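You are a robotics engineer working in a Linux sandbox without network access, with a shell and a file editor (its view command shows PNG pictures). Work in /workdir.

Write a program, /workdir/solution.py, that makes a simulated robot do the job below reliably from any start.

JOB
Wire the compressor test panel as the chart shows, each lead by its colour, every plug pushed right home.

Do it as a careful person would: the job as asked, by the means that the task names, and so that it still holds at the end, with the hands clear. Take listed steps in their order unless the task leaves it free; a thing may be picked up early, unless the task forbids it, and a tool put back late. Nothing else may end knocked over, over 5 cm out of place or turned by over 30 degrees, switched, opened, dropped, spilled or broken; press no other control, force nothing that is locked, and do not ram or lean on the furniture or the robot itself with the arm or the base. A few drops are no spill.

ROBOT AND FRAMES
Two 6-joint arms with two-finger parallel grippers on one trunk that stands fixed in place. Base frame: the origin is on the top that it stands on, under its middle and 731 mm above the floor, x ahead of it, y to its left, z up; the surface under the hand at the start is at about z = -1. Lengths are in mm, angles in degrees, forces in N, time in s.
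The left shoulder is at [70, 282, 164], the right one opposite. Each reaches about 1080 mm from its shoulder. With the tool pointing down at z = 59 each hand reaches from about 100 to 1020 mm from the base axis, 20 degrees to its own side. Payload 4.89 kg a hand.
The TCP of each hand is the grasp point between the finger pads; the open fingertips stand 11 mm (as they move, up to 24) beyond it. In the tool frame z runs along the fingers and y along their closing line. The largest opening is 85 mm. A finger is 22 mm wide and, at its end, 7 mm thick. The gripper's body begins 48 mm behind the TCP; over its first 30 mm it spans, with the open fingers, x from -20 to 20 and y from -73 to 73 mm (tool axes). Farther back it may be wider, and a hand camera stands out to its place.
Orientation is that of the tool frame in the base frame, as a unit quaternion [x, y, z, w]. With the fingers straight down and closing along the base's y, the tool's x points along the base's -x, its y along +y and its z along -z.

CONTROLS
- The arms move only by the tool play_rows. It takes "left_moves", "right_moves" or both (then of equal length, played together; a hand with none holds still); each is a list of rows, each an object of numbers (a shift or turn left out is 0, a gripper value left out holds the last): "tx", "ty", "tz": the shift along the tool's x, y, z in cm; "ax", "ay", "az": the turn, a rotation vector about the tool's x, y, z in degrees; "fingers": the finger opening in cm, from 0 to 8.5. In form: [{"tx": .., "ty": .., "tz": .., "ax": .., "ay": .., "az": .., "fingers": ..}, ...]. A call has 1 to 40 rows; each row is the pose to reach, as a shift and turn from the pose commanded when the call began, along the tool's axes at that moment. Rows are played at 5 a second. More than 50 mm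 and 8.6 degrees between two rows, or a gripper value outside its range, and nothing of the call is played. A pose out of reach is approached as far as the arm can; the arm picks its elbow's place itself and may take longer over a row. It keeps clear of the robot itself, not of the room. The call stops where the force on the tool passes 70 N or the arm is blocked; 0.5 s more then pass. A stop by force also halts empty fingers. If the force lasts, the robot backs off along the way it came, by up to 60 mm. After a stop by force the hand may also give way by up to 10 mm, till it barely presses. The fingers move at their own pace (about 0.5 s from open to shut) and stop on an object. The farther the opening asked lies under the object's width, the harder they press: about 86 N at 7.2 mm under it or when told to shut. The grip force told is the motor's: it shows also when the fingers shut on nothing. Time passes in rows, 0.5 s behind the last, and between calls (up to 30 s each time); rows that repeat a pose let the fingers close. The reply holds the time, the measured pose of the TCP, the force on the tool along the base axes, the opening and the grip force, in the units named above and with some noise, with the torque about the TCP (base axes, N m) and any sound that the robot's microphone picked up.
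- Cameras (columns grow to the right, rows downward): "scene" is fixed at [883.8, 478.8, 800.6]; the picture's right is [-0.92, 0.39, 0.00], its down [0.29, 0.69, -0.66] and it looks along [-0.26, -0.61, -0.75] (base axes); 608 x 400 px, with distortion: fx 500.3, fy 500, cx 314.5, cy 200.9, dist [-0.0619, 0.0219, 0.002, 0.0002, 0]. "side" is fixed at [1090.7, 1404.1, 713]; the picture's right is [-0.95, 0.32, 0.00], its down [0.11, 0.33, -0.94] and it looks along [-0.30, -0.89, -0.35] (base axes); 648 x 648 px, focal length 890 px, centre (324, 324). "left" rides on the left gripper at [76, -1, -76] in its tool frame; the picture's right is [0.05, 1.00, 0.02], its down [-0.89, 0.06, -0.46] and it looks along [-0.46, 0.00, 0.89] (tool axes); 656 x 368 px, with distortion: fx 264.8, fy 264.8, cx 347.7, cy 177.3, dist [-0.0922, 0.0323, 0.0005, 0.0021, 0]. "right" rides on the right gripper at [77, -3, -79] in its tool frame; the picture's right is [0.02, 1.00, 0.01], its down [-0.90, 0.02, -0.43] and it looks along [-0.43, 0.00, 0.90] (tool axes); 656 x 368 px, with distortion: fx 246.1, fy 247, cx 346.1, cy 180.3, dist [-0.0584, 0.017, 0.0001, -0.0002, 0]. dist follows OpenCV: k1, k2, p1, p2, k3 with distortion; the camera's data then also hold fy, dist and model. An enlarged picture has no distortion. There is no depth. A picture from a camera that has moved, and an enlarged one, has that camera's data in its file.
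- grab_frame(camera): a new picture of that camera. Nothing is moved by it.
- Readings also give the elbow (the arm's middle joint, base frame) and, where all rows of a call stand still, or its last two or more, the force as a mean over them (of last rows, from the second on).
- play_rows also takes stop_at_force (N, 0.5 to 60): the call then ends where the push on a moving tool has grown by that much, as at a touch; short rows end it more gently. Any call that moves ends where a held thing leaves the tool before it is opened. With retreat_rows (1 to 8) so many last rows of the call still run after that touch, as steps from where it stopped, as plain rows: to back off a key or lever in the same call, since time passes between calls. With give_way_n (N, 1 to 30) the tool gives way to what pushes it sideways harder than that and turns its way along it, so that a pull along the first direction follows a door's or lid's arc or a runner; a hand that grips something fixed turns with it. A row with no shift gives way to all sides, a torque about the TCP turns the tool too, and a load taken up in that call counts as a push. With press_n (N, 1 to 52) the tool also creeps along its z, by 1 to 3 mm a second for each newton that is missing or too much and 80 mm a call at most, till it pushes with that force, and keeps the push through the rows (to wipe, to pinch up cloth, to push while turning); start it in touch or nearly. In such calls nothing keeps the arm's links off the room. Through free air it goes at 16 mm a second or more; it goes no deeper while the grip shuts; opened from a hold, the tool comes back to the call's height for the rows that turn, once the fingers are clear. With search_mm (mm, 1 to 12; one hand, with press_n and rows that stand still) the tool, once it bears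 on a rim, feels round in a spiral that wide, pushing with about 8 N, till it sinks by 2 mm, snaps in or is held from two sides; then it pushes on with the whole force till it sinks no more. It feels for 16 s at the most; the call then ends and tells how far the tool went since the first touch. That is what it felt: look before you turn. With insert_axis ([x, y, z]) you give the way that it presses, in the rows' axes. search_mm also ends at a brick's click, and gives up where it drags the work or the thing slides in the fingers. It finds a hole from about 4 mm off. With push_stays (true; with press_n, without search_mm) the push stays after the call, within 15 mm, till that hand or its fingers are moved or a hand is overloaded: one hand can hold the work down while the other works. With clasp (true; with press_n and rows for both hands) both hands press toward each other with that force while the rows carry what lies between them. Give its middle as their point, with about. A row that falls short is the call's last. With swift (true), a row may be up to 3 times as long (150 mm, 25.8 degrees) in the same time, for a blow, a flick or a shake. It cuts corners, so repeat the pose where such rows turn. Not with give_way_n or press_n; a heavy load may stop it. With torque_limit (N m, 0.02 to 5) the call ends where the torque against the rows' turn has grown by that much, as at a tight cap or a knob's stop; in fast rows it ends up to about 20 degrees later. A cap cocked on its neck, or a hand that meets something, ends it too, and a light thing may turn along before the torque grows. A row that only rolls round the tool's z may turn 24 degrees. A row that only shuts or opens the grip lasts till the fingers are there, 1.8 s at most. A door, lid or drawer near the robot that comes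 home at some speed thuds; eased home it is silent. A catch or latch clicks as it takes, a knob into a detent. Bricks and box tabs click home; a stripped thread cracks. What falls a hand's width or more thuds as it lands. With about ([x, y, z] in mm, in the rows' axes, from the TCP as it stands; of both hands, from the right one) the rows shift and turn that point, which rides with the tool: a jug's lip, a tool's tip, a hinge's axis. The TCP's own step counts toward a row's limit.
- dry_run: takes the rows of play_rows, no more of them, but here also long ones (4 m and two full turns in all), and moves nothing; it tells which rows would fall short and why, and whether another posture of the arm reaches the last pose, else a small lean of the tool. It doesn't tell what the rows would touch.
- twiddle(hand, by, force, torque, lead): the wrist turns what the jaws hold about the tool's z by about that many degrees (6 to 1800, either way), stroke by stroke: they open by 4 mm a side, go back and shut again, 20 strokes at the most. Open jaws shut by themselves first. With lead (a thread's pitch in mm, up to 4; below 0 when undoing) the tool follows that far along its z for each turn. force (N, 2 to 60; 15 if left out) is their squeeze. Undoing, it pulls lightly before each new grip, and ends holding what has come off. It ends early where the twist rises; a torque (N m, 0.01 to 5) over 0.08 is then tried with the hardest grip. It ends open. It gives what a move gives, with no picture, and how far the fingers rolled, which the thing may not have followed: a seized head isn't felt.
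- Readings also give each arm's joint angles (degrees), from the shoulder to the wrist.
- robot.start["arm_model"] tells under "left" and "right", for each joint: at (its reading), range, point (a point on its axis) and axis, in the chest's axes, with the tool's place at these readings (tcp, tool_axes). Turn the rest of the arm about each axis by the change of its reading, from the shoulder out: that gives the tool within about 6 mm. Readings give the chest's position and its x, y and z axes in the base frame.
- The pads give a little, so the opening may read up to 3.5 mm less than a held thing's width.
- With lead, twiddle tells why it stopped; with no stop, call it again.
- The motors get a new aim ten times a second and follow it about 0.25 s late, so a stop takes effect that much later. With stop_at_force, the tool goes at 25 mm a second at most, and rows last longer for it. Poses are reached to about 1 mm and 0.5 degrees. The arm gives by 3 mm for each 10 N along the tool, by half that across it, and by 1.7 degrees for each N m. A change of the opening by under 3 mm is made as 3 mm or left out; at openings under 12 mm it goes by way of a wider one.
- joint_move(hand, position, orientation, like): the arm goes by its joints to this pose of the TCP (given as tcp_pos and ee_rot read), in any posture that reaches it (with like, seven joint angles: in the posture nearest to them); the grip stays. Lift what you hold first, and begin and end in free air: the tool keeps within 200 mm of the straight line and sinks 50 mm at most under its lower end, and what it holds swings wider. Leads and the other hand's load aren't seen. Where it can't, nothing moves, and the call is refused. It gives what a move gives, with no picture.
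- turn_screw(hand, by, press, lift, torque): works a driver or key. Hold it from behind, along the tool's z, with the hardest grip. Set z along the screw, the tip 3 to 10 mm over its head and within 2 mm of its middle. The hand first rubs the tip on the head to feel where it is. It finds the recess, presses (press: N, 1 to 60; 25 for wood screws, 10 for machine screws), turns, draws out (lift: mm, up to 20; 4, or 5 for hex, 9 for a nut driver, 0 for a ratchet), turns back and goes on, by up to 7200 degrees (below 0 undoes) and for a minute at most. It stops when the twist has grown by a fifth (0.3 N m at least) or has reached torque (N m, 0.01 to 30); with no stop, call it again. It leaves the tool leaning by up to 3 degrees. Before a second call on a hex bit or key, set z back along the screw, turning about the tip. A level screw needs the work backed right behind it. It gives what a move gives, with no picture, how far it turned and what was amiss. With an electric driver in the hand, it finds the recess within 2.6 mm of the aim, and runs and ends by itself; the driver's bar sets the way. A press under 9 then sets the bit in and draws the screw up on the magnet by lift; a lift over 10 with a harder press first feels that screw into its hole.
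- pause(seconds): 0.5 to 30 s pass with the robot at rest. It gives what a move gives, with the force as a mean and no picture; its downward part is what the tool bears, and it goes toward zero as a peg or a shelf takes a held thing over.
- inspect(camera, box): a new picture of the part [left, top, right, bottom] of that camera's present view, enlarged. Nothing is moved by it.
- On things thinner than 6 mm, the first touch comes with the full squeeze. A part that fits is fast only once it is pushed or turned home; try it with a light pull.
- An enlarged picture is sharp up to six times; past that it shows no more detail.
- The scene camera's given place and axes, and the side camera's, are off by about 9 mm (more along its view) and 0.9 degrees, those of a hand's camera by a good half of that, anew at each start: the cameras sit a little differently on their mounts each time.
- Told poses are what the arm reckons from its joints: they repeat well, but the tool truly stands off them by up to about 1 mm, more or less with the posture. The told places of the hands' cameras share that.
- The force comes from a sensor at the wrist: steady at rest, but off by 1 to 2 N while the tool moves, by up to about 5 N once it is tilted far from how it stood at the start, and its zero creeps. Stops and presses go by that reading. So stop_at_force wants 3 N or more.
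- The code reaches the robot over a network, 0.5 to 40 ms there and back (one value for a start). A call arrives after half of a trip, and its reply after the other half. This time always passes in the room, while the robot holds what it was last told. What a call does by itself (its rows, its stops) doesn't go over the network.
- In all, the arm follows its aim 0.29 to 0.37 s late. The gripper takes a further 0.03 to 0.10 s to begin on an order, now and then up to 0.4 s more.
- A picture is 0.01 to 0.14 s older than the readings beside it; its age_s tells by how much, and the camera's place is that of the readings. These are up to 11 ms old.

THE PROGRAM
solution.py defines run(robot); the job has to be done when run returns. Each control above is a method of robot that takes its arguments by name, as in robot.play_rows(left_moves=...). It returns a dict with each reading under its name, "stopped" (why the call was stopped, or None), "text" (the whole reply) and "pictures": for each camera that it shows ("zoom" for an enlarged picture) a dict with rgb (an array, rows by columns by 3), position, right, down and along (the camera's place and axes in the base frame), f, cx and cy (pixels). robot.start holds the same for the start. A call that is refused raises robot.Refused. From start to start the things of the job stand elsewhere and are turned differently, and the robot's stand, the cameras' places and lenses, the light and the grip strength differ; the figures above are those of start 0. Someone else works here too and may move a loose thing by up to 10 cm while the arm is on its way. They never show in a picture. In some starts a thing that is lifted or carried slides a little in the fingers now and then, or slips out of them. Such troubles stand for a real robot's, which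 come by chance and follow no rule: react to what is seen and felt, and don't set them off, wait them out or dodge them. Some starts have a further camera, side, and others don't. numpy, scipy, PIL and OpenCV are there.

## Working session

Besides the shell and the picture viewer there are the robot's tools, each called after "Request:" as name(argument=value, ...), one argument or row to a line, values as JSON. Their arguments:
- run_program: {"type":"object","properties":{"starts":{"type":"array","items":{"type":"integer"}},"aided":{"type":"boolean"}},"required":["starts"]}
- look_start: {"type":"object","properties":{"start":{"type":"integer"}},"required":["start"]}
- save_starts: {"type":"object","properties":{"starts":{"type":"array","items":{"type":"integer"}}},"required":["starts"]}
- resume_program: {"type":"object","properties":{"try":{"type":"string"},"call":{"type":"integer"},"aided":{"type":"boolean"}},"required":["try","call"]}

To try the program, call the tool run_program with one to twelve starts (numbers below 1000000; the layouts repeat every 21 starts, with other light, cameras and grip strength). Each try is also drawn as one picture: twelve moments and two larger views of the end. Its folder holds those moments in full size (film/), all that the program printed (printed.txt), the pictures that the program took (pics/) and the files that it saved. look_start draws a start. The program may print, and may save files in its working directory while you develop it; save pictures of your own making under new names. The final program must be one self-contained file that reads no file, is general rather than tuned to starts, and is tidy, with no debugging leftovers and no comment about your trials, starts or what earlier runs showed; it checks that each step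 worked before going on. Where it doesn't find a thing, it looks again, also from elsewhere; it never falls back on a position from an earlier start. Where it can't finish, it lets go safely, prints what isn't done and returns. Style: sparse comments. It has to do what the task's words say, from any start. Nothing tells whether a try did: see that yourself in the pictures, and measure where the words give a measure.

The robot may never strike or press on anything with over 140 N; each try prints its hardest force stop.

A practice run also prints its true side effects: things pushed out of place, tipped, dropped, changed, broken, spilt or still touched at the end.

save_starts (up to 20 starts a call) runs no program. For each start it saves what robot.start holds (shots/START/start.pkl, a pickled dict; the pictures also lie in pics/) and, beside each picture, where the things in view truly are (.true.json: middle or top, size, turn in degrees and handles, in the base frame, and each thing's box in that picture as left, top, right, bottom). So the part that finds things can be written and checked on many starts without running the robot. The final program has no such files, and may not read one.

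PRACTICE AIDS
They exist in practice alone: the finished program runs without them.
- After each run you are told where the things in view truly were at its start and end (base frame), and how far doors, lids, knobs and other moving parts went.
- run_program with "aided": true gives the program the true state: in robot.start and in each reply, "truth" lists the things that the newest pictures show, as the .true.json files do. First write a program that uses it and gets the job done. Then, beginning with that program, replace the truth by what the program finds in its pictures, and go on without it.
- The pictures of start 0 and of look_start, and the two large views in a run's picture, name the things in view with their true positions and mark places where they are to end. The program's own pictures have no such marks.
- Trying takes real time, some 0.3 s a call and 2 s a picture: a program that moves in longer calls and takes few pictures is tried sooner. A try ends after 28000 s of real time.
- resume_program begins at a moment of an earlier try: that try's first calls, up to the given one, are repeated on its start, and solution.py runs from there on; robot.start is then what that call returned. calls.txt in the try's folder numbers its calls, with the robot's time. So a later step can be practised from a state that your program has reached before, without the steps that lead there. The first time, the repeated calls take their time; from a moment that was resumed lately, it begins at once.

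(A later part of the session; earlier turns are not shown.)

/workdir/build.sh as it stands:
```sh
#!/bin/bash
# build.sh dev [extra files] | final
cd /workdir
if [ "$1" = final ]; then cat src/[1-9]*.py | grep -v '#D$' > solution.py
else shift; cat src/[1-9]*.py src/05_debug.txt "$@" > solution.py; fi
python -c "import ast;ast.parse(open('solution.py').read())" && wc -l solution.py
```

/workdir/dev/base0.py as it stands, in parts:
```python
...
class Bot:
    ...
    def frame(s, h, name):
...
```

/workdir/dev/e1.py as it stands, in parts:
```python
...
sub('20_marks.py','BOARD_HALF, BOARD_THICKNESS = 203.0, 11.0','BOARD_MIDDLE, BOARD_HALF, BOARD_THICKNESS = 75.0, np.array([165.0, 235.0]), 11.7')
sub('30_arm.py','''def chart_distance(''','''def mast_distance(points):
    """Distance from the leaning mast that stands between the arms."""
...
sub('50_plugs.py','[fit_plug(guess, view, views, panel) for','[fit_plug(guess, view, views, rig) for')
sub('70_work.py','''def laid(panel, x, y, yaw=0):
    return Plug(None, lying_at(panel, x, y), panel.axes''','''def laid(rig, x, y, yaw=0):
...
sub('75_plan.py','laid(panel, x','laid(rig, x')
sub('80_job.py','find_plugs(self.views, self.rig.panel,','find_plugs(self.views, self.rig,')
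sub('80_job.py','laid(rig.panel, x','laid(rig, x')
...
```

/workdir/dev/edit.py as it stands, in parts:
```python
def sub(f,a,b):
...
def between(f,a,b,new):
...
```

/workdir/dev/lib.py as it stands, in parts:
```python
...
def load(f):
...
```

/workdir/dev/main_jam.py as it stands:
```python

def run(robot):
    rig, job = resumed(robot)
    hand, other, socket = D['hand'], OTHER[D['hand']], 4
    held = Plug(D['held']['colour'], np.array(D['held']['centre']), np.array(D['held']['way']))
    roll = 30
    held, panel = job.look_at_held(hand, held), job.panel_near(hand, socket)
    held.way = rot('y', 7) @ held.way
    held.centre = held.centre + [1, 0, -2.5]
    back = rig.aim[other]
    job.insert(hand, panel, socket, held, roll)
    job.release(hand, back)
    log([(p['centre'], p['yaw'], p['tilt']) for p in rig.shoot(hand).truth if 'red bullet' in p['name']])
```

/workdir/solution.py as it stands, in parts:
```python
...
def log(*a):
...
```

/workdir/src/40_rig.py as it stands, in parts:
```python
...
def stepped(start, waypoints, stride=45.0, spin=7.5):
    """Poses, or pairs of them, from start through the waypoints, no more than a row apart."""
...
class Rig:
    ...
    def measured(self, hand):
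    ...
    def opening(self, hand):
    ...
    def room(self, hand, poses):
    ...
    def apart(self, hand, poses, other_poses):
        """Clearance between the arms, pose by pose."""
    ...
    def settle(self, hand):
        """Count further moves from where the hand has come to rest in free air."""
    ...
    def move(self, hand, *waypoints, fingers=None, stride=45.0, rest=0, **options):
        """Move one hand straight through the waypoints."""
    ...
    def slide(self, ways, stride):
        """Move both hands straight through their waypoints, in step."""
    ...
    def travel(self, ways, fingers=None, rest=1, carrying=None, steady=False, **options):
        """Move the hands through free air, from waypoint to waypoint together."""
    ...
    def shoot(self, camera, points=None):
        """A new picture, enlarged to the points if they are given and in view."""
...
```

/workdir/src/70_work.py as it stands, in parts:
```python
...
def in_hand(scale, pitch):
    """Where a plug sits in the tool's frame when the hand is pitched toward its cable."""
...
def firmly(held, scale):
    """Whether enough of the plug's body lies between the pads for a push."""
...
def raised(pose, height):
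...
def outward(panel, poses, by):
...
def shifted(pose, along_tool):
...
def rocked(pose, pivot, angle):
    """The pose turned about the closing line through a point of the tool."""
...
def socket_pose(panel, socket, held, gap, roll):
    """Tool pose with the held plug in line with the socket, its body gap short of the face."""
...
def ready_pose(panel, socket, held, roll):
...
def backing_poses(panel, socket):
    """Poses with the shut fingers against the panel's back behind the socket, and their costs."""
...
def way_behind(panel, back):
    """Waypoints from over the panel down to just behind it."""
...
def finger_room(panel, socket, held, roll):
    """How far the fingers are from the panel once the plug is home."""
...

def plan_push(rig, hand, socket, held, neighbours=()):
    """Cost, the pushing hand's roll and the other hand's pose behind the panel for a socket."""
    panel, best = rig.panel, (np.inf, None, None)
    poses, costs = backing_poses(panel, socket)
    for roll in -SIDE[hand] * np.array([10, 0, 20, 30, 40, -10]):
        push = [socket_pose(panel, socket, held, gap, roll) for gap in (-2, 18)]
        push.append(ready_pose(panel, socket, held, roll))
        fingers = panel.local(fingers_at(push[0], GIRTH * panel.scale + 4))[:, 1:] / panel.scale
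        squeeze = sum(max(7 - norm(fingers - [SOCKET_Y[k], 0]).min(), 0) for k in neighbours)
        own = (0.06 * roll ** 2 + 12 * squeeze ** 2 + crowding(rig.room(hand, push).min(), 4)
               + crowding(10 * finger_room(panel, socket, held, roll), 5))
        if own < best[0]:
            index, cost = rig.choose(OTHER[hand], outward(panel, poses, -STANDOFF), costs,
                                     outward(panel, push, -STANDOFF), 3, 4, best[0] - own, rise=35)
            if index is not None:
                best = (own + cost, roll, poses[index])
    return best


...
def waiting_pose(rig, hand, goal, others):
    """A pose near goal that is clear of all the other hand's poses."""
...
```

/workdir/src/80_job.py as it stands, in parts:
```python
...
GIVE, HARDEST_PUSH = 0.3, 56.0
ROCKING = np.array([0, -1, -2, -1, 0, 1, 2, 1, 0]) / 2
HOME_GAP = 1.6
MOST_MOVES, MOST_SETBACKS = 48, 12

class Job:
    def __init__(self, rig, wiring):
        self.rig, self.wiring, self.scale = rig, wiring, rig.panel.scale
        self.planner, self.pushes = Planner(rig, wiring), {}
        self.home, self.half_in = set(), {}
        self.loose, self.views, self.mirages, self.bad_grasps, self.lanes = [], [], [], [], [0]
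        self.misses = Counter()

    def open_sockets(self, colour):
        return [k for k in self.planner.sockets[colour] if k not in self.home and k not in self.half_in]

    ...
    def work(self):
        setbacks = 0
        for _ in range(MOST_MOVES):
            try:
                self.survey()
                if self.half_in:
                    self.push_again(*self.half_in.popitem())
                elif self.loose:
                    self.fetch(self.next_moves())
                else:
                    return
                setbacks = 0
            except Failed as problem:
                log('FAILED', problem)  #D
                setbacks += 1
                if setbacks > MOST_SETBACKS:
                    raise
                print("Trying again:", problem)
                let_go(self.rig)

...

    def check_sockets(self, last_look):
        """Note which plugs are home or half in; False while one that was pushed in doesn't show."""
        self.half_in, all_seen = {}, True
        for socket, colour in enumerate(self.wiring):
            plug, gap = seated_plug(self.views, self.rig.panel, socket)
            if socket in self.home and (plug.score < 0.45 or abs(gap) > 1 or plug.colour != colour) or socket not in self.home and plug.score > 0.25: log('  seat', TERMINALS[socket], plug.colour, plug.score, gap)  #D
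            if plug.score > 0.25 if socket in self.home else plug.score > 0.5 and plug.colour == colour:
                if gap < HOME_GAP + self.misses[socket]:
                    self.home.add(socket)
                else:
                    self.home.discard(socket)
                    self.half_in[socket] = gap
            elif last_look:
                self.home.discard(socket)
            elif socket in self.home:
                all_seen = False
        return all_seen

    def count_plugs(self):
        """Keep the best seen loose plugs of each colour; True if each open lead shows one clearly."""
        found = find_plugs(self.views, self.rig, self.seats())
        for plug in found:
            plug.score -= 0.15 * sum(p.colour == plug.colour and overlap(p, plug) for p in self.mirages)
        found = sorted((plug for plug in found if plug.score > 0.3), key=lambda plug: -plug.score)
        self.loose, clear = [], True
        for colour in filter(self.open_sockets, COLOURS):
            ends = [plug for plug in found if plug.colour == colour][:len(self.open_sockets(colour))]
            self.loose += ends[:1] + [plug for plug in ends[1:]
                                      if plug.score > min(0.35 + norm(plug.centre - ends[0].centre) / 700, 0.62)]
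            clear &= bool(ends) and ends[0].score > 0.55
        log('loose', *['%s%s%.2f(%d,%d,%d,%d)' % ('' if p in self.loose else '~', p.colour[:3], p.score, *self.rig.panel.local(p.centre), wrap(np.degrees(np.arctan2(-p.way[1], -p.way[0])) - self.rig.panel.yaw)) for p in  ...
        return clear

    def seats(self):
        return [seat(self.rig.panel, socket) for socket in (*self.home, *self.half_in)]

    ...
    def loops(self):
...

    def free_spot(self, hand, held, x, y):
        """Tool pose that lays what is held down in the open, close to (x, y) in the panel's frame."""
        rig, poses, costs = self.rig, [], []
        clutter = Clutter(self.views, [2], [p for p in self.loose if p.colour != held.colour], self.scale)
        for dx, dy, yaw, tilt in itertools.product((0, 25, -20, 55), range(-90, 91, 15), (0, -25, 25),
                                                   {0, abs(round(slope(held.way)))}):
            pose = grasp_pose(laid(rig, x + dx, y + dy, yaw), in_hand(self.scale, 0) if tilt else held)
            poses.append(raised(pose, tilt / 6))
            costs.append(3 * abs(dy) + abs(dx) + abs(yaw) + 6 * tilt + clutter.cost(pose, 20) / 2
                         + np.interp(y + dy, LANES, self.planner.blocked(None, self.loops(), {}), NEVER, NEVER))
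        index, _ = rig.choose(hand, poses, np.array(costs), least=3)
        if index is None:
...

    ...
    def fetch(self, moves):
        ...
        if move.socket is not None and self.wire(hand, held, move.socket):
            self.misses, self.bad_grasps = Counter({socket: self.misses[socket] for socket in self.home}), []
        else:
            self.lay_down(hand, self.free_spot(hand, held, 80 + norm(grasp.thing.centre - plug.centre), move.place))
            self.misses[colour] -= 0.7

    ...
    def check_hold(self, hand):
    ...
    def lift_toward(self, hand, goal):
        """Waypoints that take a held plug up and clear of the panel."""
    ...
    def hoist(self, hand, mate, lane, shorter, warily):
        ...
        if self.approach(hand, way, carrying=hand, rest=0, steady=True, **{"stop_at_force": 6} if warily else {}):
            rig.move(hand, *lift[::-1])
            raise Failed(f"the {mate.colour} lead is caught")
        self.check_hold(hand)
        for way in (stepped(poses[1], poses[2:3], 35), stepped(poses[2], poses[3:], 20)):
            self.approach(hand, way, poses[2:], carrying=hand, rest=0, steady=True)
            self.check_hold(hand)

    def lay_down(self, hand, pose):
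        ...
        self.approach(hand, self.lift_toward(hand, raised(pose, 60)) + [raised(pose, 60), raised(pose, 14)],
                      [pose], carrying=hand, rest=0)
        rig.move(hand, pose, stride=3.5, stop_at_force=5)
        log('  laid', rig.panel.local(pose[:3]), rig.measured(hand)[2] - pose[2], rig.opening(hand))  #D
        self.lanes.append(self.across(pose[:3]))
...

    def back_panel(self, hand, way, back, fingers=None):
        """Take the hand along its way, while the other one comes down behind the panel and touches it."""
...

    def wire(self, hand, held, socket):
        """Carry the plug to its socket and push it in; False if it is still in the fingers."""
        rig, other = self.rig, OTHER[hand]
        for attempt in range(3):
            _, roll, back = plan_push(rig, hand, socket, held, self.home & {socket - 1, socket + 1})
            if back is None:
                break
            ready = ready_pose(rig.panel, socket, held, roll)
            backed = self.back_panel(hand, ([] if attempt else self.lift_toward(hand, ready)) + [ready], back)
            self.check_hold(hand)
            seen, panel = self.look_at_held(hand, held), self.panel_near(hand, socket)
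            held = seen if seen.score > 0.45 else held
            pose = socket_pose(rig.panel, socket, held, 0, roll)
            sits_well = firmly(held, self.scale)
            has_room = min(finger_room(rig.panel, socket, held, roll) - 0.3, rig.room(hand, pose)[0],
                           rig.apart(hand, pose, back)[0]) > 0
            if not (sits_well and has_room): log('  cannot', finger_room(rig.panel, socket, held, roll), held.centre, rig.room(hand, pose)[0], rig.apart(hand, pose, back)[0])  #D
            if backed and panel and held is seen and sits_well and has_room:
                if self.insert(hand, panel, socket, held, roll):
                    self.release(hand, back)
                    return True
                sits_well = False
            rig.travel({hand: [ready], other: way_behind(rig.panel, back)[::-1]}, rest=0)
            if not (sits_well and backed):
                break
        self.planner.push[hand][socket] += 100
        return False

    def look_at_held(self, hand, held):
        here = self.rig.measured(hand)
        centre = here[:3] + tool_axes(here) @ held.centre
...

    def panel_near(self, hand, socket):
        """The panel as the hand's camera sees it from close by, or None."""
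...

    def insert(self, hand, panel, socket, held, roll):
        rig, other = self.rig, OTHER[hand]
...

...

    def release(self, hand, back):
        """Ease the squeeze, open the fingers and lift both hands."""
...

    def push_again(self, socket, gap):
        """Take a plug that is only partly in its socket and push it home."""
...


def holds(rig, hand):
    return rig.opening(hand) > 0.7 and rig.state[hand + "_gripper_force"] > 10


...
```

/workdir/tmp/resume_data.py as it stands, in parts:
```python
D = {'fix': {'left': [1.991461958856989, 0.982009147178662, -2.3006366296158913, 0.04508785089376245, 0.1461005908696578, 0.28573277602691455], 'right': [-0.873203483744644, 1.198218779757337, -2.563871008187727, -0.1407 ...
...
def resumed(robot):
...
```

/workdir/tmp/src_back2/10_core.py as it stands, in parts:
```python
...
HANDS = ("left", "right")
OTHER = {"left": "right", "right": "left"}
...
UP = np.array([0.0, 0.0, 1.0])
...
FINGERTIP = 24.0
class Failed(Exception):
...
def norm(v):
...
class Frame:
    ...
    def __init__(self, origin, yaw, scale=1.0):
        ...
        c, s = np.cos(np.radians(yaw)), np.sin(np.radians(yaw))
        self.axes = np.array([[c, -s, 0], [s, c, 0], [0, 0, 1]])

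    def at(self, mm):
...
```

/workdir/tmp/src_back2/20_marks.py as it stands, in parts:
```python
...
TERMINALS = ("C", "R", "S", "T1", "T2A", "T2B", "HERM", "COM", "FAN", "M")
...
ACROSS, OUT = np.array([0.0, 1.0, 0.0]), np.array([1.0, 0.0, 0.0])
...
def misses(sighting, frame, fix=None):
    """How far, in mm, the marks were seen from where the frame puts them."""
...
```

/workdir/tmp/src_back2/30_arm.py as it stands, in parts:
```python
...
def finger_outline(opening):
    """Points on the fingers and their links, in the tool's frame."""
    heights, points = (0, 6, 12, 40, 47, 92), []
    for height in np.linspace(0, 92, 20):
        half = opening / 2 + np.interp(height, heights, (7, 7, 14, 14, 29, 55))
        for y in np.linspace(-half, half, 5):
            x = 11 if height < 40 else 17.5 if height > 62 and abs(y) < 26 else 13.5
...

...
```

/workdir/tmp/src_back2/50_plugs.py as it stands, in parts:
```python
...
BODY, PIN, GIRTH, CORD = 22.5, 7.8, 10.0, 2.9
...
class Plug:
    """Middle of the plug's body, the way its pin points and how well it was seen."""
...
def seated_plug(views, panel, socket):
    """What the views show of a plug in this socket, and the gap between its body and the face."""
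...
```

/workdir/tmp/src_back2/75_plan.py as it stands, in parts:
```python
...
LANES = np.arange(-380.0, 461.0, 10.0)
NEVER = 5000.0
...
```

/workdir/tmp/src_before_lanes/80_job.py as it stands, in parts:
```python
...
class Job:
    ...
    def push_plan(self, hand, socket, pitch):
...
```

Request:
resume_program(
  try="027_start49",
  call=81,
  aided=true,
)

```text
start 49: the program ran to its end; ended at 186 s after 18 calls; force stops 0; side effects: none; picture: runs/032_start49/film.png
truly, at the start (base frame, mm): black test lead middle [585.0, 82.0, 7.0]; black bullet plug middle [531.0, 25.0, 10.0], turned 66.0 degrees; black bullet plug middle [471.0, 91.0, 10.0], turned 84.0 degrees; red test lead middle [658.0, -213.0, 8.0]; red bullet plug middle [576.0, -220.0, 10.0], turned 96.0 degrees; red bullet plug middle [562.0, -249.0, 10.0], turned 100.0 degrees; yellow test lead middle [576.0, 111.0, 7.0]; yellow bullet plug middle [499.0, 64.0, 10.0], turned 94.0 degrees; yellow bullet plug middle [475.0, 165.0, 10.0], turned 54.0 degrees; blue test lead middle [608.0, -134.0, 7.0]; blue bullet plug middle [511.0, -196.0, 10.0], turned 120.0 degrees; blue bullet plug middle [547.0, -138.0, 10.0], turned 166.0 degrees; white test lead middle [602.0, -69.0, 8.0]; white bullet plug middle [504.0, -105.0, 10.0], turned 117.0 degrees; white bullet plug middle [512.0, -46.0, 10.0], turned 96.0 degrees; blue shirt middle [438.0, -556.0, 39.0], its own corners (two of the hem, then the upper outer ends) [[409.0, -466.0, -1.0], [459.0, -562.0, -3.0], [295.0, -507.0, 8.0], [481.0, -475.0, -3.0]], the middle of its top edge [432.0, -671.0, 0.0], 12% lying open
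truly, at the end (base frame, mm): black test lead middle [585.0, 83.0, 7.0]; black bullet plug middle [530.0, 24.0, 10.0], turned 71.0 degrees; black bullet plug middle [471.0, 91.0, 10.0], turned 90.0 degrees; red test lead middle [590.0, -41.0, 8.0]; red bullet plug middle [575.0, -136.0, 10.0], turned 136.0 degrees; red bullet plug middle [473.0, -74.0, 11.0], turned 112.0 degrees; yellow test lead middle [577.0, 113.0, 7.0]; yellow bullet plug middle [499.0, 63.0, 10.0], turned 97.0 degrees; yellow bullet plug middle [475.0, 164.0, 10.0], turned 59.0 degrees; blue test lead middle [526.0, 401.0, -5.0]; blue bullet plug middle [449.0, 351.0, -2.0], turned 95.0 degrees; blue bullet plug middle [419.0, 406.0, -1.0], turned 111.0 degrees; white test lead middle [540.0, 308.0, -4.0]; white bullet plug middle [442.0, 297.0, -1.0], turned 97.0 degrees; white bullet plug middle [477.0, 250.0, -2.0], turned 142.0 degrees; compressor test panel middle [406.0, -69.0, 38.0], turned 100.0 degrees
```

```bash
cd /workdir && cut -d' ' -f3- runs/032_start49/log.txt | cut -c1-200; cat runs/032_start49/printed.txt | tail -5; sed -i "s/rot('y', -7)/rot('y', 7)/; s/\[0, 0, 1\]/[1, 0, -2.5]/" dev/main_jam.py; ./build.sh dev tmp/resume_data.py dev/main_jam.py
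```

```text
  held 0.73 [-0.01  0.    1.06] -1.96 [15 27 15]
  push 0 [2.5 0.  0. ] 7.08 [ 7.6  -0.76  1.42] [13.86  1.84 -2.9 ] [-3.62  0.32  0.2 ]
  push 1 [-2.    0.55 -0.87] 7.2 [ 6.79 -0.95  1.74] [21.5  -0.22 -0.9 ] [-12.16   1.56   0.1 ]
  push 2 [-6.5   0.49 -1.14] 7.01 [ 6.28 -1.    2.03] [33.92  2.06 -2.2 ] [-20.67   1.57   2.5 ]
  push 3 [-9.62  1.11 -1.8 ] 6.2 [ 3.15 -1.24  1.31] [35.07 -2.31 -3.1 ] [-34.49   0.84   0.8 ]
  push 4 [-12.6    0.41  -2.73] 5.69 [ 2.22 -1.56  1.71] [40.84  0.47 -2.5 ] [-41.88   3.05   2.8 ]
  push 5 [-14.75   0.55  -3.48] 4.86 [ 1.29 -1.94  1.36] [45.5 -0.7 -3.1] [-48.64   3.99   3.1 ]
  push 6 [-16.08   0.34  -4.41] 3.18 [-0.26 -1.81  0.68] [43.57  1.18 -2.2 ] [-54.04   3.28   3.6 ]
  push 7 [-16.88   0.7   -5.07] 1.74 [-0.66 -1.39 -1.07] [45.63 -0.12 -6.  ] [-54.5    5.74   4.1 ]
  push 8 [-17.68   0.66  -6.87] 1.42 [-0.81 -1.37 -1.39] [45.27  0.99 -0.2 ] [-58.05   3.69   4.5 ]
[([575.0, -136.0, 10.0], 136.0, 90), ([473.0, -74.0, 11.0], 112.0, 81)]
2064 solution.py
```

Request:
resume_program(
  try="027_start49",
  call=81,
  aided=true,
)

```text
start 49: the program ran to its end; ended at 177 s after 14 calls; force stops 0; side effects: none; picture: runs/033_start49/film.png
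truly, at the start (base frame, mm): black test lead middle [585.0, 82.0, 7.0]; black bullet plug middle [531.0, 25.0, 10.0], turned 66.0 degrees; black bullet plug middle [471.0, 91.0, 10.0], turned 84.0 degrees; red test lead middle [658.0, -213.0, 8.0]; red bullet plug middle [576.0, -220.0, 10.0], turned 96.0 degrees; red bullet plug middle [562.0, -249.0, 10.0], turned 100.0 degrees; yellow test lead middle [576.0, 111.0, 7.0]; yellow bullet plug middle [499.0, 64.0, 10.0], turned 94.0 degrees; yellow bullet plug middle [475.0, 165.0, 10.0], turned 54.0 degrees; blue test lead middle [608.0, -134.0, 7.0]; blue bullet plug middle [511.0, -196.0, 10.0], turned 120.0 degrees; blue bullet plug middle [547.0, -138.0, 10.0], turned 166.0 degrees; white test lead middle [602.0, -69.0, 8.0]; white bullet plug middle [504.0, -105.0, 10.0], turned 117.0 degrees; white bullet plug middle [512.0, -46.0, 10.0], turned 96.0 degrees; blue shirt middle [438.0, -556.0, 39.0], its own corners (two of the hem, then the upper outer ends) [[409.0, -466.0, -1.0], [459.0, -562.0, -3.0], [295.0, -507.0, 8.0], [481.0, -475.0, -3.0]], the middle of its top edge [432.0, -671.0, 0.0], 12% lying open
truly, at the end (base frame, mm): black test lead middle [585.0, 83.0, 7.0]; black bullet plug middle [529.0, 23.0, 10.0], turned 72.0 degrees; black bullet plug middle [471.0, 91.0, 10.0], turned 91.0 degrees; red test lead middle [562.0, -24.0, 12.0]; red bullet plug middle [573.0, -139.0, 10.0], turned 176.0 degrees; red bullet plug middle [471.0, -72.0, 13.0], turned 132.0 degrees; yellow test lead middle [577.0, 113.0, 7.0]; yellow bullet plug middle [499.0, 63.0, 10.0], turned 97.0 degrees; yellow bullet plug middle [475.0, 164.0, 10.0], turned 59.0 degrees; blue test lead middle [526.0, 401.0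, -5.0]; blue bullet plug middle [449.0, 351.0, -2.0], turned 95.0 degrees; blue bullet plug middle [419.0, 406.0, -1.0], turned 111.0 degrees; white test lead middle [540.0, 308.0, -4.0]; white bullet plug middle [442.0, 297.0, -1.0], turned 97.0 degrees; white bullet plug middle [477.0, 250.0, -2.0], turned 142.0 degrees; compressor test panel middle [408.0, -68.0, 38.0], turned 102.0 degrees
```

```bash
cd /workdir && cut -d' ' -f3- runs/033_start49/log.txt | cut -c1-200; cat runs/033_start49/printed.txt | tail -5
```

```text
  held 0.73 [-0.01  0.    1.06] -1.96 [15 27 15]
  push 0 [2.5 0.  0. ] 6.07 [7.02 0.15 0.44] [12.45 -0.29 -0.7 ] [-2.41  0.66  0.1 ]
  push 1 [-2.   -0.09 -0.21] 6.06 [ 4.83 -0.56  1.42] [20.57  1.12 -1.5 ] [-12.46  -0.22  -0.8 ]
  push 2 [-6.5   0.25 -0.66] 5.63 [ 3.89 -0.99  2.45] [30.39  0.1  -1.1 ] [-25.32   2.33   1.1 ]
  push 3 [-10.06   0.28  -0.99] 3.12 [ 0.56 -1.8   4.05] [29.26 -5.28  4.8 ] [-35.45   1.57   1.9 ]
  push 4 [-12.99  -1.31   0.45] -6.48 [-6.09 -1.67  2.9 ] [22.25 -1.42  2.5 ] [-34.93   6.07   3.5 ]
[([573.0, -139.0, 10.0], 176.0, 90), ([471.0, -72.0, 13.0], 132.0, 70)]
```

```bash
cd /workdir/dev && python t_seat.py 027_start5?/d0?[0369] 027_start49/ 027_start60/d0?[05] 2>&1 | cut -c1-200; python - <<'EOF'
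import pickle,numpy as np
R=pickle.load(open('/workdir/tmp/seats.pkl','rb'))
np.set_printoptions(precision=2,suppress=True,linewidth=200)
for run in sorted({r[0].split('/')[0] for r in R}):
    print(run,*['%d:%.1f..%.1f'%(k,min(g),max(g)) for k in range(10) if (g:=[r[4] for r in R if r[0].startswith(run) and r[1]==k])])
EOF
```

```text
black 43 Counter({'black': 43}) [0.45 0.5  0.57] [0.54 0.55 0.6 ] [-1.85 -0.57  2.92]
red 72 Counter({'red': 72}) [0.57 0.59 0.65] [0.59 0.6  0.66] [-1.93 -0.43  1.48]
yellow 33 Counter({'yellow': 33}) [0.6  0.61 0.65] [0.61 0.62 0.66] [-1.48 -0.49  3.59]
blue 33 Counter({'blue': 33}) [0.58 0.59 0.64] [0.58 0.6  0.65] [-1.12 -0.58  0.02]
white 22 Counter({'white': 22}) [0.54 0.59 0.66] [0.55 0.59 0.67] [-0.79 -0.27  0.37]
027_start49 0:-1.2..-0.4 1:-1.2..-0.2 2:3.6..3.6 3:-0.0..2.9 4:1.1..1.5 6:-0.4..-0.4 7:0.0..0.0
027_start52 0:-1.0..-0.9 1:-1.2..-1.0 2:-1.4..-0.7 3:-0.9..-0.9 4:-0.7..-0.6 5:-0.2..-0.1 6:-0.2..-0.1 7:-0.6..-0.5 8:0.4..0.4
027_start53 0:-0.5..-0.5 1:-0.6..-0.3 2:-0.5..-0.4 3:-0.8..-0.6 4:-0.8..-0.4 5:-0.9..-0.6 6:-0.7..-0.5 7:-1.1..-0.5 8:-0.6..-0.6 9:-0.3..-0.3
027_start56 0:-1.8..-1.5 1:-1.9..-0.4 2:-1.5..-0.5 3:-1.2..-1.2 4:-1.2..-0.4 5:-0.8..-0.2 6:-1.0..-0.3 7:-1.1..-0.5 8:-0.8..-0.2 9:-0.5..0.1
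027_start60 2:-0.5..-0.5 4:-0.3..-0.3 5:-0.4..-0.4 6:-0.4..-0.4 7:-0.4..-0.4 8:-0.7..-0.7 9:-0.7..-0.3
```

```bash
cd /workdir/dev
python - <<'EOF'
from edit import *
f='80_job.py'
between(f, "    def wire(self, hand, held, socket):", "    def look_at_held(", '''    def wire(self, hand, held, socket):
        """Carry the plug to its socket and push it in; False if it is still in the fingers."""
        rig, other, rises = self.rig, OTHER[hand], itertools.cycle((0, -1.5, 1.5))
        for attempt in range(4):
            _, roll, back = self.push_plan(hand, socket, held)
            if back is None:
                break
            ready = ready_pose(rig.panel, socket, held, roll)
            backed = self.back_panel(hand, ([] if attempt else self.lift_toward(hand, ready)) + [ready], back)
            self.check_hold(hand)
            if not backed:
                continue
            seen, panel = self.look_at_held(hand, held), self.panel_near(hand, socket)
            held = seen if seen.score > 0.45 else held
            pose = socket_pose(rig.panel, socket, held, 0, roll)
            has_room = min(finger_room(rig.panel, socket, held, roll) - 0.3, rig.room(hand, pose)[0],
                           rig.apart(hand, pose, back)[0]) > 0
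            if not (firmly(held, self.scale) and has_room): log('  cannot', finger_room(rig.panel, socket, held, roll), held.centre, rig.room(hand, pose)[0], rig.apart(hand, pose, back)[0])  #D
            if panel and held is seen and has_room and firmly(held, self.scale):
                if self.insert(hand, panel, socket, held, roll):
                    self.gaps[socket] = 0
                    self.release(hand, back)
                    return True
            rig.travel({hand: [ready], other: way_behind(rig.panel, back)[::-1]}, rest=0)
            if not firmly(held, self.scale):
                break
        self.planner.push[hand][socket] += 100
        return False

''')
between(f, "    def back_panel(", "    def wire(", '''    def push_plan(self, hand, socket, held):
        return plan_push(self.rig, hand, socket, held, self.gaps.keys() & {socket - 1, socket + 1}, self.bad_backs)

    def back_panel(self, hand, way, back, fingers=None):
        """Take the hand along its way, while the other one comes down behind the panel and touches it."""
        rig, other = self.rig, OTHER[hand]
        over, *down = way_behind(rig.panel, back)
        wait = waiting_pose(rig, other, raised(over, 55), way)
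        if rig.travel({hand: way, other: [wait] * (len(way) - 1) + [over]}, {other: 0, **(fingers or {})},
                      rest=0, carrying=hand):
            return False
        landing = stepped(down[0], down[1:] + [outward(rig.panel, back, -2), back], 7)
        stopped = rig.travel({other: [down[0], *landing]}, carrying=hand)
        log('  back', (rig.measured(other) - back)[:3] @ rig.panel.axes, rig.force(other) @ rig.panel.axes, back[3:].astype(int))  #D
        if stopped or norm((rig.measured(other) - back)[:3]) > 5 or rig.force(other)[2] > 9:
            self.bad_backs.append(back)
            rig.move(other, down[0], over, stride=15)
            return False
        return True

''')
between(f, "    def insert(", "    def release(", '''    def insert(self, hand, panel, socket, held, roll, rise):
        """True if the plug has snapped home, or at least sticks in the socket."""
        rig, other = self.rig, OTHER[hand]
        back, idle = rig.aim[other], rig.force(hand)
        far, near, home = (raised(socket_pose(panel, socket, held, gap, roll), rise)
                           for gap in (17, PIN * self.scale + 4, 0))
        rig.move(hand, far, near, stride=20)
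        self.check_hold(hand)
        if norm(rig.force(hand) - idle) < 5:
            rig.settle(hand)
        self.push(hand, socket, held, home, 2.5, idle)
        if socket in self.home:
            return True
        rig.slide({hand: [outward(panel, rig.measured(hand), 4)], other: [back]}, 4)
        log('  pull', (rig.force(hand) - idle) @ panel.axes)  #D
        if (rig.force(hand) - idle) @ panel.axes @ OUT < -6:
            return True
        rig.move(hand, near, far, stride=6)
        return False

    def push(self, hand, socket, held, home, first, idle):
        """Squeeze plug and panel between the hands till the plug snaps home.

        A plug that is askew or pressed sideways jams, so the hand rocks it and gives way to the sides.
        """
        rig, other, heard = self.rig, OTHER[hand], len(self.rig.sounds)
        axes, back, rest = rig.panel.axes, rig.aim[other], rig.measured(other)
        pin = held.at((BODY / 2 + PIN) * self.scale)
        offset, brace, rocking = OUT * first, 1, [0]

        def shift(which, start, point):
            return (shifted(rig.measured(which), point) - shifted(start, point))[:3] @ axes @ OUT

        for _ in range(14):
            pose = home + np.r_[axes @ offset, 0, 0, 0]
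            stopped = rig.slide({hand: [rocked(pose, pin, angle) for angle in rocking],
                                 other: [outward(rig.panel, back, brace)] * len(rocking)}, 2.5)
            yielded = -shift(other, rest, UP * (FINGERTIP - 5))
            gap = shift(hand, home, held.centre) + yielded
            force = (rig.force(hand) - idle) @ axes
            load = max(norm(rig.force(either)) for either in HANDS)
            log('  push', _, offset, gap, (shifted(rig.measured(hand), held.centre) - shifted(home, held.centre))[:3] @ axes, force, rig.force(other) @ axes, rig.state[hand + '_gripper_force'])  #D
            if any("snap" in sound for sound in rig.sounds[heard:]):
                self.home.add(socket)
                return
            if stopped or load > HARDEST_PUSH or gap < -6 or force[0] > np.interp(gap, (3.5, 4, 8), (70, 36, 18)):
                return
            step = np.clip(0.12 * (HARDEST_PUSH + 4 - load), 0.8, 4)
            offset = offset - step * (OUT + 0.2 * UP) + np.clip(GIVE * force, -2, 2) * [0, 1, 1]
            brace += 0.6 * step + np.clip(yielded, -1, 1)
            rocking = ROCKING if force[0] > 22 else [0]

''')
sub(f,"self.insert(hand, panel, socket, held, roll):","self.insert(hand, panel, socket, held, roll, next(rises)):")
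sub(f,"ROCKING = np.array([0, -1, -2, -1, 0, 1, 2, 1, 0]) / 2","ROCKING = (0, -2.5, 0, 2.5, 0, -1, 0)")
between(f, "    def push_again(", "def holds(", '''    def push_again(self, socket):
        """Push home a plug that is only partly in; every other time by its shoulder, where it cannot slide."""
        rig, gap, by_shoulder = self.rig, self.gaps[socket], self.repushes[socket] % 2
        log('AGAIN', TERMINALS[socket], gap)  #D
        self.repushes[socket] += 1
        holds = [in_hand(self.scale, pitch) for pitch in (0, 16)]
        if by_shoulder:
            holds = [Plug(None, holds[0].at(BODY * self.scale - 6), holds[0].way)]
        plans = [(*self.push_plan(hand, socket, held), hand, held) for hand in HANDS for held in holds]
        _, roll, back, hand, held = min(plans, key=lambda plan: plan[0])
        if back is None:
            raise Failed(f"terminal {TERMINALS[socket]} is out of reach")
        pose = socket_pose(rig.panel, socket, held, gap, roll)
        way = [shifted(pose, -80 * UP), shifted(pose, -30 * UP)]
        if not self.back_panel(hand, way, back, {hand: GIRTH * self.scale + 6}):
            raise Failed("the panel could not be backed")
        rig.settle(hand)
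        idle = rig.force(hand)
        if not rig.move(hand, pose, stride=5, stop_at_force=8):
            rig.move(hand, pose, fingers=0, rest=1)
            log('  shut', rig.opening(hand) / self.scale, rig.force(hand))  #D
            if rig.opening(hand) > 0.5 * CORD * self.scale:
                self.push(hand, socket, held, socket_pose(rig.panel, socket, held, 0, roll), gap - 4, idle)
                if self.repushes[socket] > 1 and gap < 0.5 and norm(rig.force(hand)) > 0.8 * HARDEST_PUSH:
                    self.home.add(socket)
        self.release(hand, back)


''')
sub(f,"holds = [in_hand(self.scale, pitch) for pitch in (0, 16)]","grips = [in_hand(self.scale, pitch) for pitch in (0, 16)]")
sub(f,"holds = [Plug(None, holds[0].at(BODY * self.scale - 6), holds[0].way)]","grips = [Plug(None, grips[0].at(BODY * self.scale - 6), grips[0].way)]")
sub(f,"for held in holds]","for held in grips]")
sub(f,'''        self.home, self.half_in = set(), {}
        self.loose, self.views, self.mirages, self.bad_grasps, self.lanes = [], [], [], [], [0]
        self.misses = Counter()
''','''        self.gaps, self.home = {}, set()
        self.loose, self.views, self.lanes = [], [], [0]
        self.mirages, self.bad_grasps, self.bad_backs = [], [], []
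        self.misses, self.repushes = Counter(), Counter()
''')
sub(f,"if k not in self.home and k not in self.half_in]","if k not in self.gaps]")
sub(f,'''                if self.half_in:
                    self.push_again(*self.half_in.popitem())
''','''                half_in = [k for k in self.gaps.keys() - self.home if self.repushes[k] < MOST_REPUSHES]
                if half_in:
                    self.push_again(half_in[0])
''')
sub(f,"HOME_GAP = 1.6\nMOST_MOVES, MOST_SETBACKS = 48, 12","HOME_GAP = 2.0\nMOST_MOVES, MOST_SETBACKS, MOST_REPUSHES = 60, 12, 6")
between(f,"    def check_sockets(","    def count_plugs(",'''    def check_sockets(self, last_look):
        """Note how far each plug stands out of its socket; False while one that was put in doesn't show."""
        all_seen = True
        for socket, colour in enumerate(self.wiring):
            plug, gap = seated_plug(self.views, self.rig.panel, socket)
            if socket in self.home and (plug.score < 0.45 or gap > 0.5 or plug.colour != colour) or socket not in self.home and plug.score > 0.25: log('  seat', TERMINALS[socket], plug.colour, plug.score, gap)  #D
            if plug.score > 0.25 if socket in self.gaps else plug.score > 0.5 and plug.colour == colour:
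                self.gaps[socket] = gap
                if gap < HOME_GAP or socket not in self.home:
                    continue
            elif socket not in self.gaps:
                continue
            elif last_look:
                del self.gaps[socket]
            if last_look:
                self.home.discard(socket)
            all_seen = False
        return all_seen

''')
sub(f,"for socket in (*self.home, *self.half_in)]","for socket in self.gaps]")
sub(f,"self.misses, self.bad_grasps = Counter({socket: self.misses[socket] for socket in self.home}), []","self.misses, self.bad_grasps = Counter(), []")
# lay the plug down away from its mate
sub(f,'''    def free_spot(self, hand, held, x, y):
        """Tool pose that lays what is held down in the open, close to (x, y) in the panel's frame."""
        rig, poses, costs = self.rig, [], []
''','''    def free_spot(self, hand, held, x, move):
        """Tool pose that lays what is held down in the open, about x from the panel in the move's lane."""
        rig, y, poses, costs = self.rig, move.place, [], []
        blocked = self.planner.blocked(None, self.loops(), {} if move.landing is None else {held.colour: [move.landing]})
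''')
sub(f,"np.interp(y + dy, LANES, self.planner.blocked(None, self.loops(), {}), NEVER, NEVER))","np.interp(y + dy, LANES, blocked, NEVER, NEVER))")
sub(f,"80 + norm(grasp.thing.centre - plug.centre), move.place))","80 + norm(grasp.thing.centre - plug.centre), move))")
sub(f,'''            rig.move(hand, *lift[::-1])
            raise Failed(f"the {mate.colour} lead is caught")
        self.check_hold(hand)
''','''            self.check_hold(hand)
            rig.move(hand, *lift[::-1])
            raise Failed(f"the {mate.colour} lead is caught")
        self.check_hold(hand)
''')
sub(f,'''                      [pose], carrying=hand, rest=0)
        rig.move(hand, pose, stride=3.5''','''                      [pose], carrying=hand, rest=0)
        self.check_hold(hand)
        rig.move(hand, pose, stride=3.5''')
f='70_work.py'
sub(f,"def plan_push(rig, hand, socket, held, neighbours=()):","def plan_push(rig, hand, socket, held, neighbours=(), failed=()):")
sub(f,'''    poses, costs = backing_poses(panel, socket)
''','''    poses, costs = backing_poses(panel, socket)
    for pose in failed:
        costs += 300 * np.maximum(1 - norm((poses - pose) * [0.5, 0.5, 0.5, 0.5, 1, 1]) / 25, 0)
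''')
f='30_arm.py'
sub(f,'''    heights, points = (0, 6, 12, 40, 47, 92), []
    for height in np.linspace(0, 92, 20):
        half = opening / 2 + np.interp(height, heights, (7, 7, 14, 14, 29, 55))
''','''    heights, points = (0, 6, 12, 40, 47, 84, 97), []
    halves = np.r_[opening / 2 + np.array([7, 7, 14, 14, 30.5]), opening / 7 + np.array([61, 62])]
    for height in np.linspace(0, 97, 21):
        half = np.interp(height, heights, halves)
''')
EOF
cat > main_jam.py <<'EOF'

def run(robot):
    global HARDEST_PUSH
    rig, job = resumed(robot)
    job.gaps, job.bad_backs, job.repushes = {}, [], Counter({4: 1})
    hand, other, socket = D['hand'], OTHER[D['hand']], 4
    held = Plug(D['held']['colour'], np.array(D['held']['centre']), np.array(D['held']['way']))
    held, panel = job.look_at_held(hand, held), job.panel_near(hand, socket)
    back = rig.aim[other]
    HARDEST_PUSH = 25
    log(job.insert(hand, panel, socket, held, 30, 0))
    job.release(hand, back)
    log([(p['centre'], p['yaw'], p['tilt']) for p in rig.shoot(hand).truth if 'red bullet' in p['name']])
    HARDEST_PUSH = 56
    job.gaps[4] = 1.3
    job.push_again(4)
    log([(p['centre'], p['yaw'], p['tilt']) for p in rig.shoot(hand).truth if 'red bullet' in p['name']])
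    job.gaps[4] = -0.5; job.repushes[4] = 1; job.home = set()
    job.push_again(4)
    log([(p['centre'], p['yaw'], p['tilt']) for p in rig.shoot(hand).truth if 'red bullet' in p['name']])
EOF
cd .. && ./build.sh dev tmp/resume_data.py dev/main_jam.py
```

```text
2096 solution.py
```

Request:
resume_program(
  try="027_start49",
  call=81,
  aided=true,
)

```text
start 49: the program ran to its end; ended at 224 s after 44 calls; force stops 0; side effects: none; picture: runs/034_start49/film.png
truly, at the start (base frame, mm): black test lead middle [585.0, 82.0, 7.0]; black bullet plug middle [531.0, 25.0, 10.0], turned 66.0 degrees; black bullet plug middle [471.0, 91.0, 10.0], turned 84.0 degrees; red test lead middle [658.0, -213.0, 8.0]; red bullet plug middle [576.0, -220.0, 10.0], turned 96.0 degrees; red bullet plug middle [562.0, -249.0, 10.0], turned 100.0 degrees; yellow test lead middle [576.0, 111.0, 7.0]; yellow bullet plug middle [499.0, 64.0, 10.0], turned 94.0 degrees; yellow bullet plug middle [475.0, 165.0, 10.0], turned 54.0 degrees; blue test lead middle [608.0, -134.0, 7.0]; blue bullet plug middle [511.0, -196.0, 10.0], turned 120.0 degrees; blue bullet plug middle [547.0, -138.0, 10.0], turned 166.0 degrees; white test lead middle [602.0, -69.0, 8.0]; white bullet plug middle [504.0, -105.0, 10.0], turned 117.0 degrees; white bullet plug middle [512.0, -46.0, 10.0], turned 96.0 degrees; blue shirt middle [438.0, -556.0, 39.0], its own corners (two of the hem, then the upper outer ends) [[409.0, -466.0, -1.0], [459.0, -562.0, -3.0], [295.0, -507.0, 8.0], [481.0, -475.0, -3.0]], the middle of its top edge [432.0, -671.0, 0.0], 12% lying open
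truly, at the end (base frame, mm): black test lead middle [585.0, 82.0, 7.0]; black bullet plug middle [530.0, 24.0, 10.0], turned 69.0 degrees; black bullet plug middle [471.0, 91.0, 10.0], turned 88.0 degrees; red test lead middle [578.0, -48.0, 17.0]; red bullet plug middle [576.0, -136.0, 10.0], turned 130.0 degrees; red bullet plug middle [455.0, -85.0, 42.0], turned 101.0 degrees; yellow test lead middle [576.0, 112.0, 7.0]; yellow bullet plug middle [499.0, 63.0, 10.0], turned 95.0 degrees; yellow bullet plug middle [475.0, 164.0, 10.0], turned 57.0 degrees; blue test lead middle [526.0, 401.0, -5.0]; blue bullet plug middle [449.0, 351.0, -2.0], turned 95.0 degrees; blue bullet plug middle [419.0, 406.0, -1.0], turned 111.0 degrees; white test lead middle [540.0, 308.0, -4.0]; white bullet plug middle [442.0, 297.0, -1.0], turned 97.0 degrees; white bullet plug middle [477.0, 250.0, -2.0], turned 142.0 degrees; compressor test panel middle [403.0, -70.0, 38.0], turned 101.0 degrees
```

```bash
cd /workdir && cut -d' ' -f3- runs/034_start49/log.txt | cut -c1-200; cat runs/034_start49/printed.txt | tail -5
```

```text
  held 0.73 [-0.01  0.    1.06] -1.96 [15 27 15]
  push 0 [2.5 0.  0. ] 4.71 [ 5.56 -0.16  0.26] [11.62  1.44 -3.1 ] [-2.9   0.77  0.4 ] 57.7
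  push 1 [ 0.45  0.43 -1.34] 4.78 [ 5.53 -0.19  0.35] [14.85  2.13 -1.4 ] [-2.7   0.31  0.  ] 57.8
  push 2 [-1.23  1.07 -2.1 ] 3.79 [ 4.29 -0.41  0.34] [17.69 -0.27  0.3 ] [-3.89  0.48  0.1 ] 57.6
  push 3 [-2.59  0.99 -2.28] 3.55 [ 3.52 -0.65  0.14] [19.8  -0.03 -0.8 ] [-7.29  0.85  1.  ] 57.9
  push 4 [-3.7   0.98 -2.74] 3.48 [ 3.32 -0.65  0.06] [20.45  0.13  1.9 ] [-8.87 -1.55 -1.3 ] 57.7
  push 5 [-4.7   1.02 -2.37] 2.61 [ 1.97 -0.47  0.23] [21.35  0.02 -0.3 ] [-13.75  -0.43  -1.  ] 57.4
  push 6 [-5.63  1.03 -2.65] 1.41 [ 0.93 -0.12 -0.03] [19.14  0.22  2.  ] [-16.86   0.28  -0.4 ] 57.1
  push 7 [-6.79  1.09 -2.28] 1.41 [ 0.95 -0.18  0.09] [23.15 -1.52 -1.3 ] [-20.61   0.94   0.  ] 57.9
  push 8 [-7.59  0.64 -2.83] 0.83 [-0.39 -0.48 -0.09] [21.03 -0.01  0.8 ] [-25.16   1.67   0.4 ] 57.7
  pull [-8.06  0.2  -0.2 ]
True
[([576.0, -135.0, 10.0], 127.0, 90), ([461.0, -83.0, 42.0], 103.0, 90)]
AGAIN T2A 1.3
  back [-1.04  0.01  0.61] [-3.74  0.24  0.9 ] [-47 -27 -14]
  shut 5.73 [-0.5 -0.9  0.7]
  push 0 [-2.7 -0.  -0. ] 1.8 [ 1.88 -0.43 -0.28] [12.56 -1.14  0.4 ] [-6.35  0.95  1.1 ] 54.4
  push 1 [-6.7  -0.34 -0.68] 1.99 [ 1.81 -0.77  0.03] [22.9   0.08  0.3 ] [-15.15   1.94   2.4 ] 54.5
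  :: heard: snap
  push 2 [-10.7   -0.32  -1.39] -0.17 [-1.19 -1.14  0.86] [26.68  0.44 -0.5 ] [-23.99   1.41   3.1 ] 54.9
[([576.0, -135.0, 10.0], 128.0, 90), ([459.0, -84.0, 43.0], 103.0, 87)]
AGAIN T2A -0.5
  back [-1.91 -0.2   0.71] [-7.43 -0.65  1.9 ] [-47 -27 -14]
  shut 5.73 [-0.6 -0.8  0.9]
  push 0 [-4.5 -0.  -0. ] -0.7 [-0.7   0.01 -0.32] [11.26  1.21  0.6 ] [-9.74  1.83  2.3 ] 54.8
  push 1 [-8.5   0.36 -0.62] -0.66 [-0.72  0.06 -0.06] [21.86 -0.4   0.  ] [-16.12   0.83   2.9 ] 53.5
  push 2 [-12.5    0.24  -1.42] -0.69 [-0.94 -0.08  0.04] [31.83  1.    0.1 ] [-24.89   2.43   3.8 ] 54.5
  push 3 [-15.95   0.54  -2.08] -0.85 [-1.61 -0.56  0.  ] [41.19  1.52  0.1 ] [-32.07   1.11   4.4 ] 54.0
  push 4 [-18.27   1.    -2.51] -1.49 [-2.98 -0.47 -0.45] [44.35 -0.34 -4.9 ] [-40.27   2.48   4.6 ] 54.6
  push 5 [-20.19   0.9   -4.37] -1.8 [-3.74 -0.39 -1.82] [48.83 -0.03 -3.2 ] [-47.52   3.94   5.7 ] 54.2
  push 6 [-21.59   0.89  -5.61] -2.13 [-4.5  -0.21 -3.04] [51.03  1.52 -3.5 ] [-54.41   2.54   6.7 ] 54.5
  push 7 [-22.39   1.34  -6.82] -2.38 [-4.81 -0.44 -3.21] [52.31 -0.52 -2.3 ] [-57.69   2.99   7.4 ] 54.1
[([576.0, -136.0, 10.0], 130.0, 90), ([455.0, -85.0, 42.0], 101.0, 90)]
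```

```bash
cd /workdir/dev && python - <<'EOF'
from edit import *
f='80_job.py'
sub(f,'''            yielded = -shift(other, rest, UP * (FINGERTIP - 5))
            gap = shift(hand, home, held.centre) + yielded
            force = (rig.force(hand) - idle) @ axes
''','''            gap = shift(hand, home, held.centre) - shift(other, rest, UP * (FINGERTIP - 5))
            force, backing = (rig.force(hand) - idle) @ axes, -rig.force(other) @ axes @ OUT
''')
sub(f,"brace += 0.6 * step + np.clip(yielded, -1, 1)","brace += 0.8 * step + np.clip(0.2 * (force[0] - backing - 3), -1.5, 1.5)")
EOF
cat t_flow.py fake.py
```

```text
# kinematic rehearsal of the whole job with made-up plugs (no pictures)
from fake import *
import lib
lib.log=lambda *a:print(*a) if a[0]=="  attempts" else 0
W=['black','red','yellow','black','red','blue','yellow','blue','white','white']
class F2(Fake):
    def play_rows(s,**k):
        st=Fake.play_rows(s,**k); st['text']=''; st['stopped']=None
        for h in HANDS:
            for r in k.get(h+'_moves',[]):
                if 'fingers' in r: st[h+'_gripper_width']=max(r['fingers']*10,s.girth*(st[h+'_tcp_pos'][2]<60)); st[h+'_gripper_force']=80*(r['fingers']==0)
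        return st
lib.occupied=lambda v,p:np.zeros(p.shape[:2]); lib.View=lambda *a:None
lib.close_plug=lambda v,P,p:p; lib.trace_cable=lambda v,p,s:[Plug(p.colour,p.at(-a),p.way) for a in (26,35,44,53,62)]
Rig.shoot=lambda *a:None
def look(s,h,held): held.score=1; return held
Job.look_at_held=look; Job.panel_near=lambda s,h,k:s.rig.panel
def push(s,h,k,*a): s.home.add(k); return True
Job.push=push

cg=Job.choose_grasp
def cg2(s,*a): s.g=cg(s,*a); return s.g
Job.choose_grasp=cg2
pl=Rig.play
def play(s,rows,*a,**k):
    n=max(len(v) for v in rows.values()); c=s.clearances(np.stack([padded(rows.get(h,[s.aim[h]]),n) for h in HANDS],1))
    if c.min()<0: s.out.append('!%s%s'%([f.name for f in traceback.extract_stack()][2:-1],c.astype(int)))
    return pl(s,rows,*a,**k)
import traceback
Rig.play=play
seed=int(sys.argv[2]) if len(sys.argv)>2 else 0
for k in [int(a) for a in sys.argv[1].split(',')]:
    g=np.random.default_rng(k+100*seed); f=F2(k); r=Rig(f); r.panel,r.chart=Frame.of(L2[k][0]),Frame.of(L2[k][1]); P=r.panel; r.board=Frame(P.at([75,0,-34*P.scale]),P.yaw); f.girth=10*P.scale; t=time.time()
    job=Job(r,W); out=r.out=[]
    def mk(c,x,y,yaw): p=laid(r,x,y,yaw); p.colour,p.score=c,.9; return p
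    job.loose=[mk(c,g.uniform(35,110),y*P.scale/1.18+d+g.uniform(-8,8),g.uniform(-40,40)) for c,y in dict(red=-185,blue=-105,white=0,black=93,yellow=177).items() for d in (-20,20)]
    for n in range(20):
        if not job.loose: break
        try:
            ys=[0]+[job.across(p.centre) for p in job.loose]
            take_posts(r,OVERHEAD,{h:np.clip(max(SIDE[h]*y for y in ys)-290,0,150) for h in HANDS})
            if n==0: del out[:]
            job.fetch(job.next_moves()); m=job.g.move
            job.loose=[p for p in job.loose if p.colour!=m.colour]
            done=m.socket in job.home
            if m.landing is not None: job.loose.append(mk(m.colour,g.uniform(80,110),m.landing+g.uniform(-25,25),g.uniform(-35,35)+(0.25*(job.planner.ys[m.socket]-m.landing) if done else 0)))
            if not done: job.loose.append(mk(m.colour,80,m.place,0))
            out.append('%s/%s%s'%(m.colour[:3],m.hand[0],TERMINALS[m.socket] if done else '>%d'%m.place))
        except Failed as e:
            out.append('[%s %s]'%(e,[x.name for x in traceback.extract_tb(e.__traceback__)][1:-1])); let_go(r)
    print(k,'cpu %d sim %d'%(time.time()-t,f.t),*out,flush=True)
from lib import *
L=pickle.load(open('/workdir/tmp/layouts.pkl','rb'))
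class Fake:
    class Refused(Exception): pass
    def __init__(s,i):
        s.start=pickle.load(open(f'/workdir/shots/{i}/start.pkl','rb')); s.st=dict(s.start); s.t=0
    def play_rows(s,**k):
        st=dict(s.st)
        for h in HANDS:
            if h+'_moves' in k:
                r=k[h+'_moves'][-1]; R=Rotation.from_quat(st[h+'_ee_rot']).as_matrix(); n=len(k[h+'_moves'])
                st[h+'_tcp_pos']=st[h+'_tcp_pos']+R@[r['tx'],r['ty'],r['tz']]*10
                st[h+'_ee_rot']=Rotation.from_matrix(R@turn([r['ax'],r['ay'],r['az']])).as_quat()
        s.t+=n*.2+.7; s.st=st; return st
L2=pickle.load(open('/workdir/tmp/layouts2.pkl','rb'))
def rig_for(i):
    r=Rig(Fake(i)); r.panel,r.chart=Frame.of(L2[i][0]),Frame.of(L2[i][1]); r.board=shim(r.panel).board; return r
```

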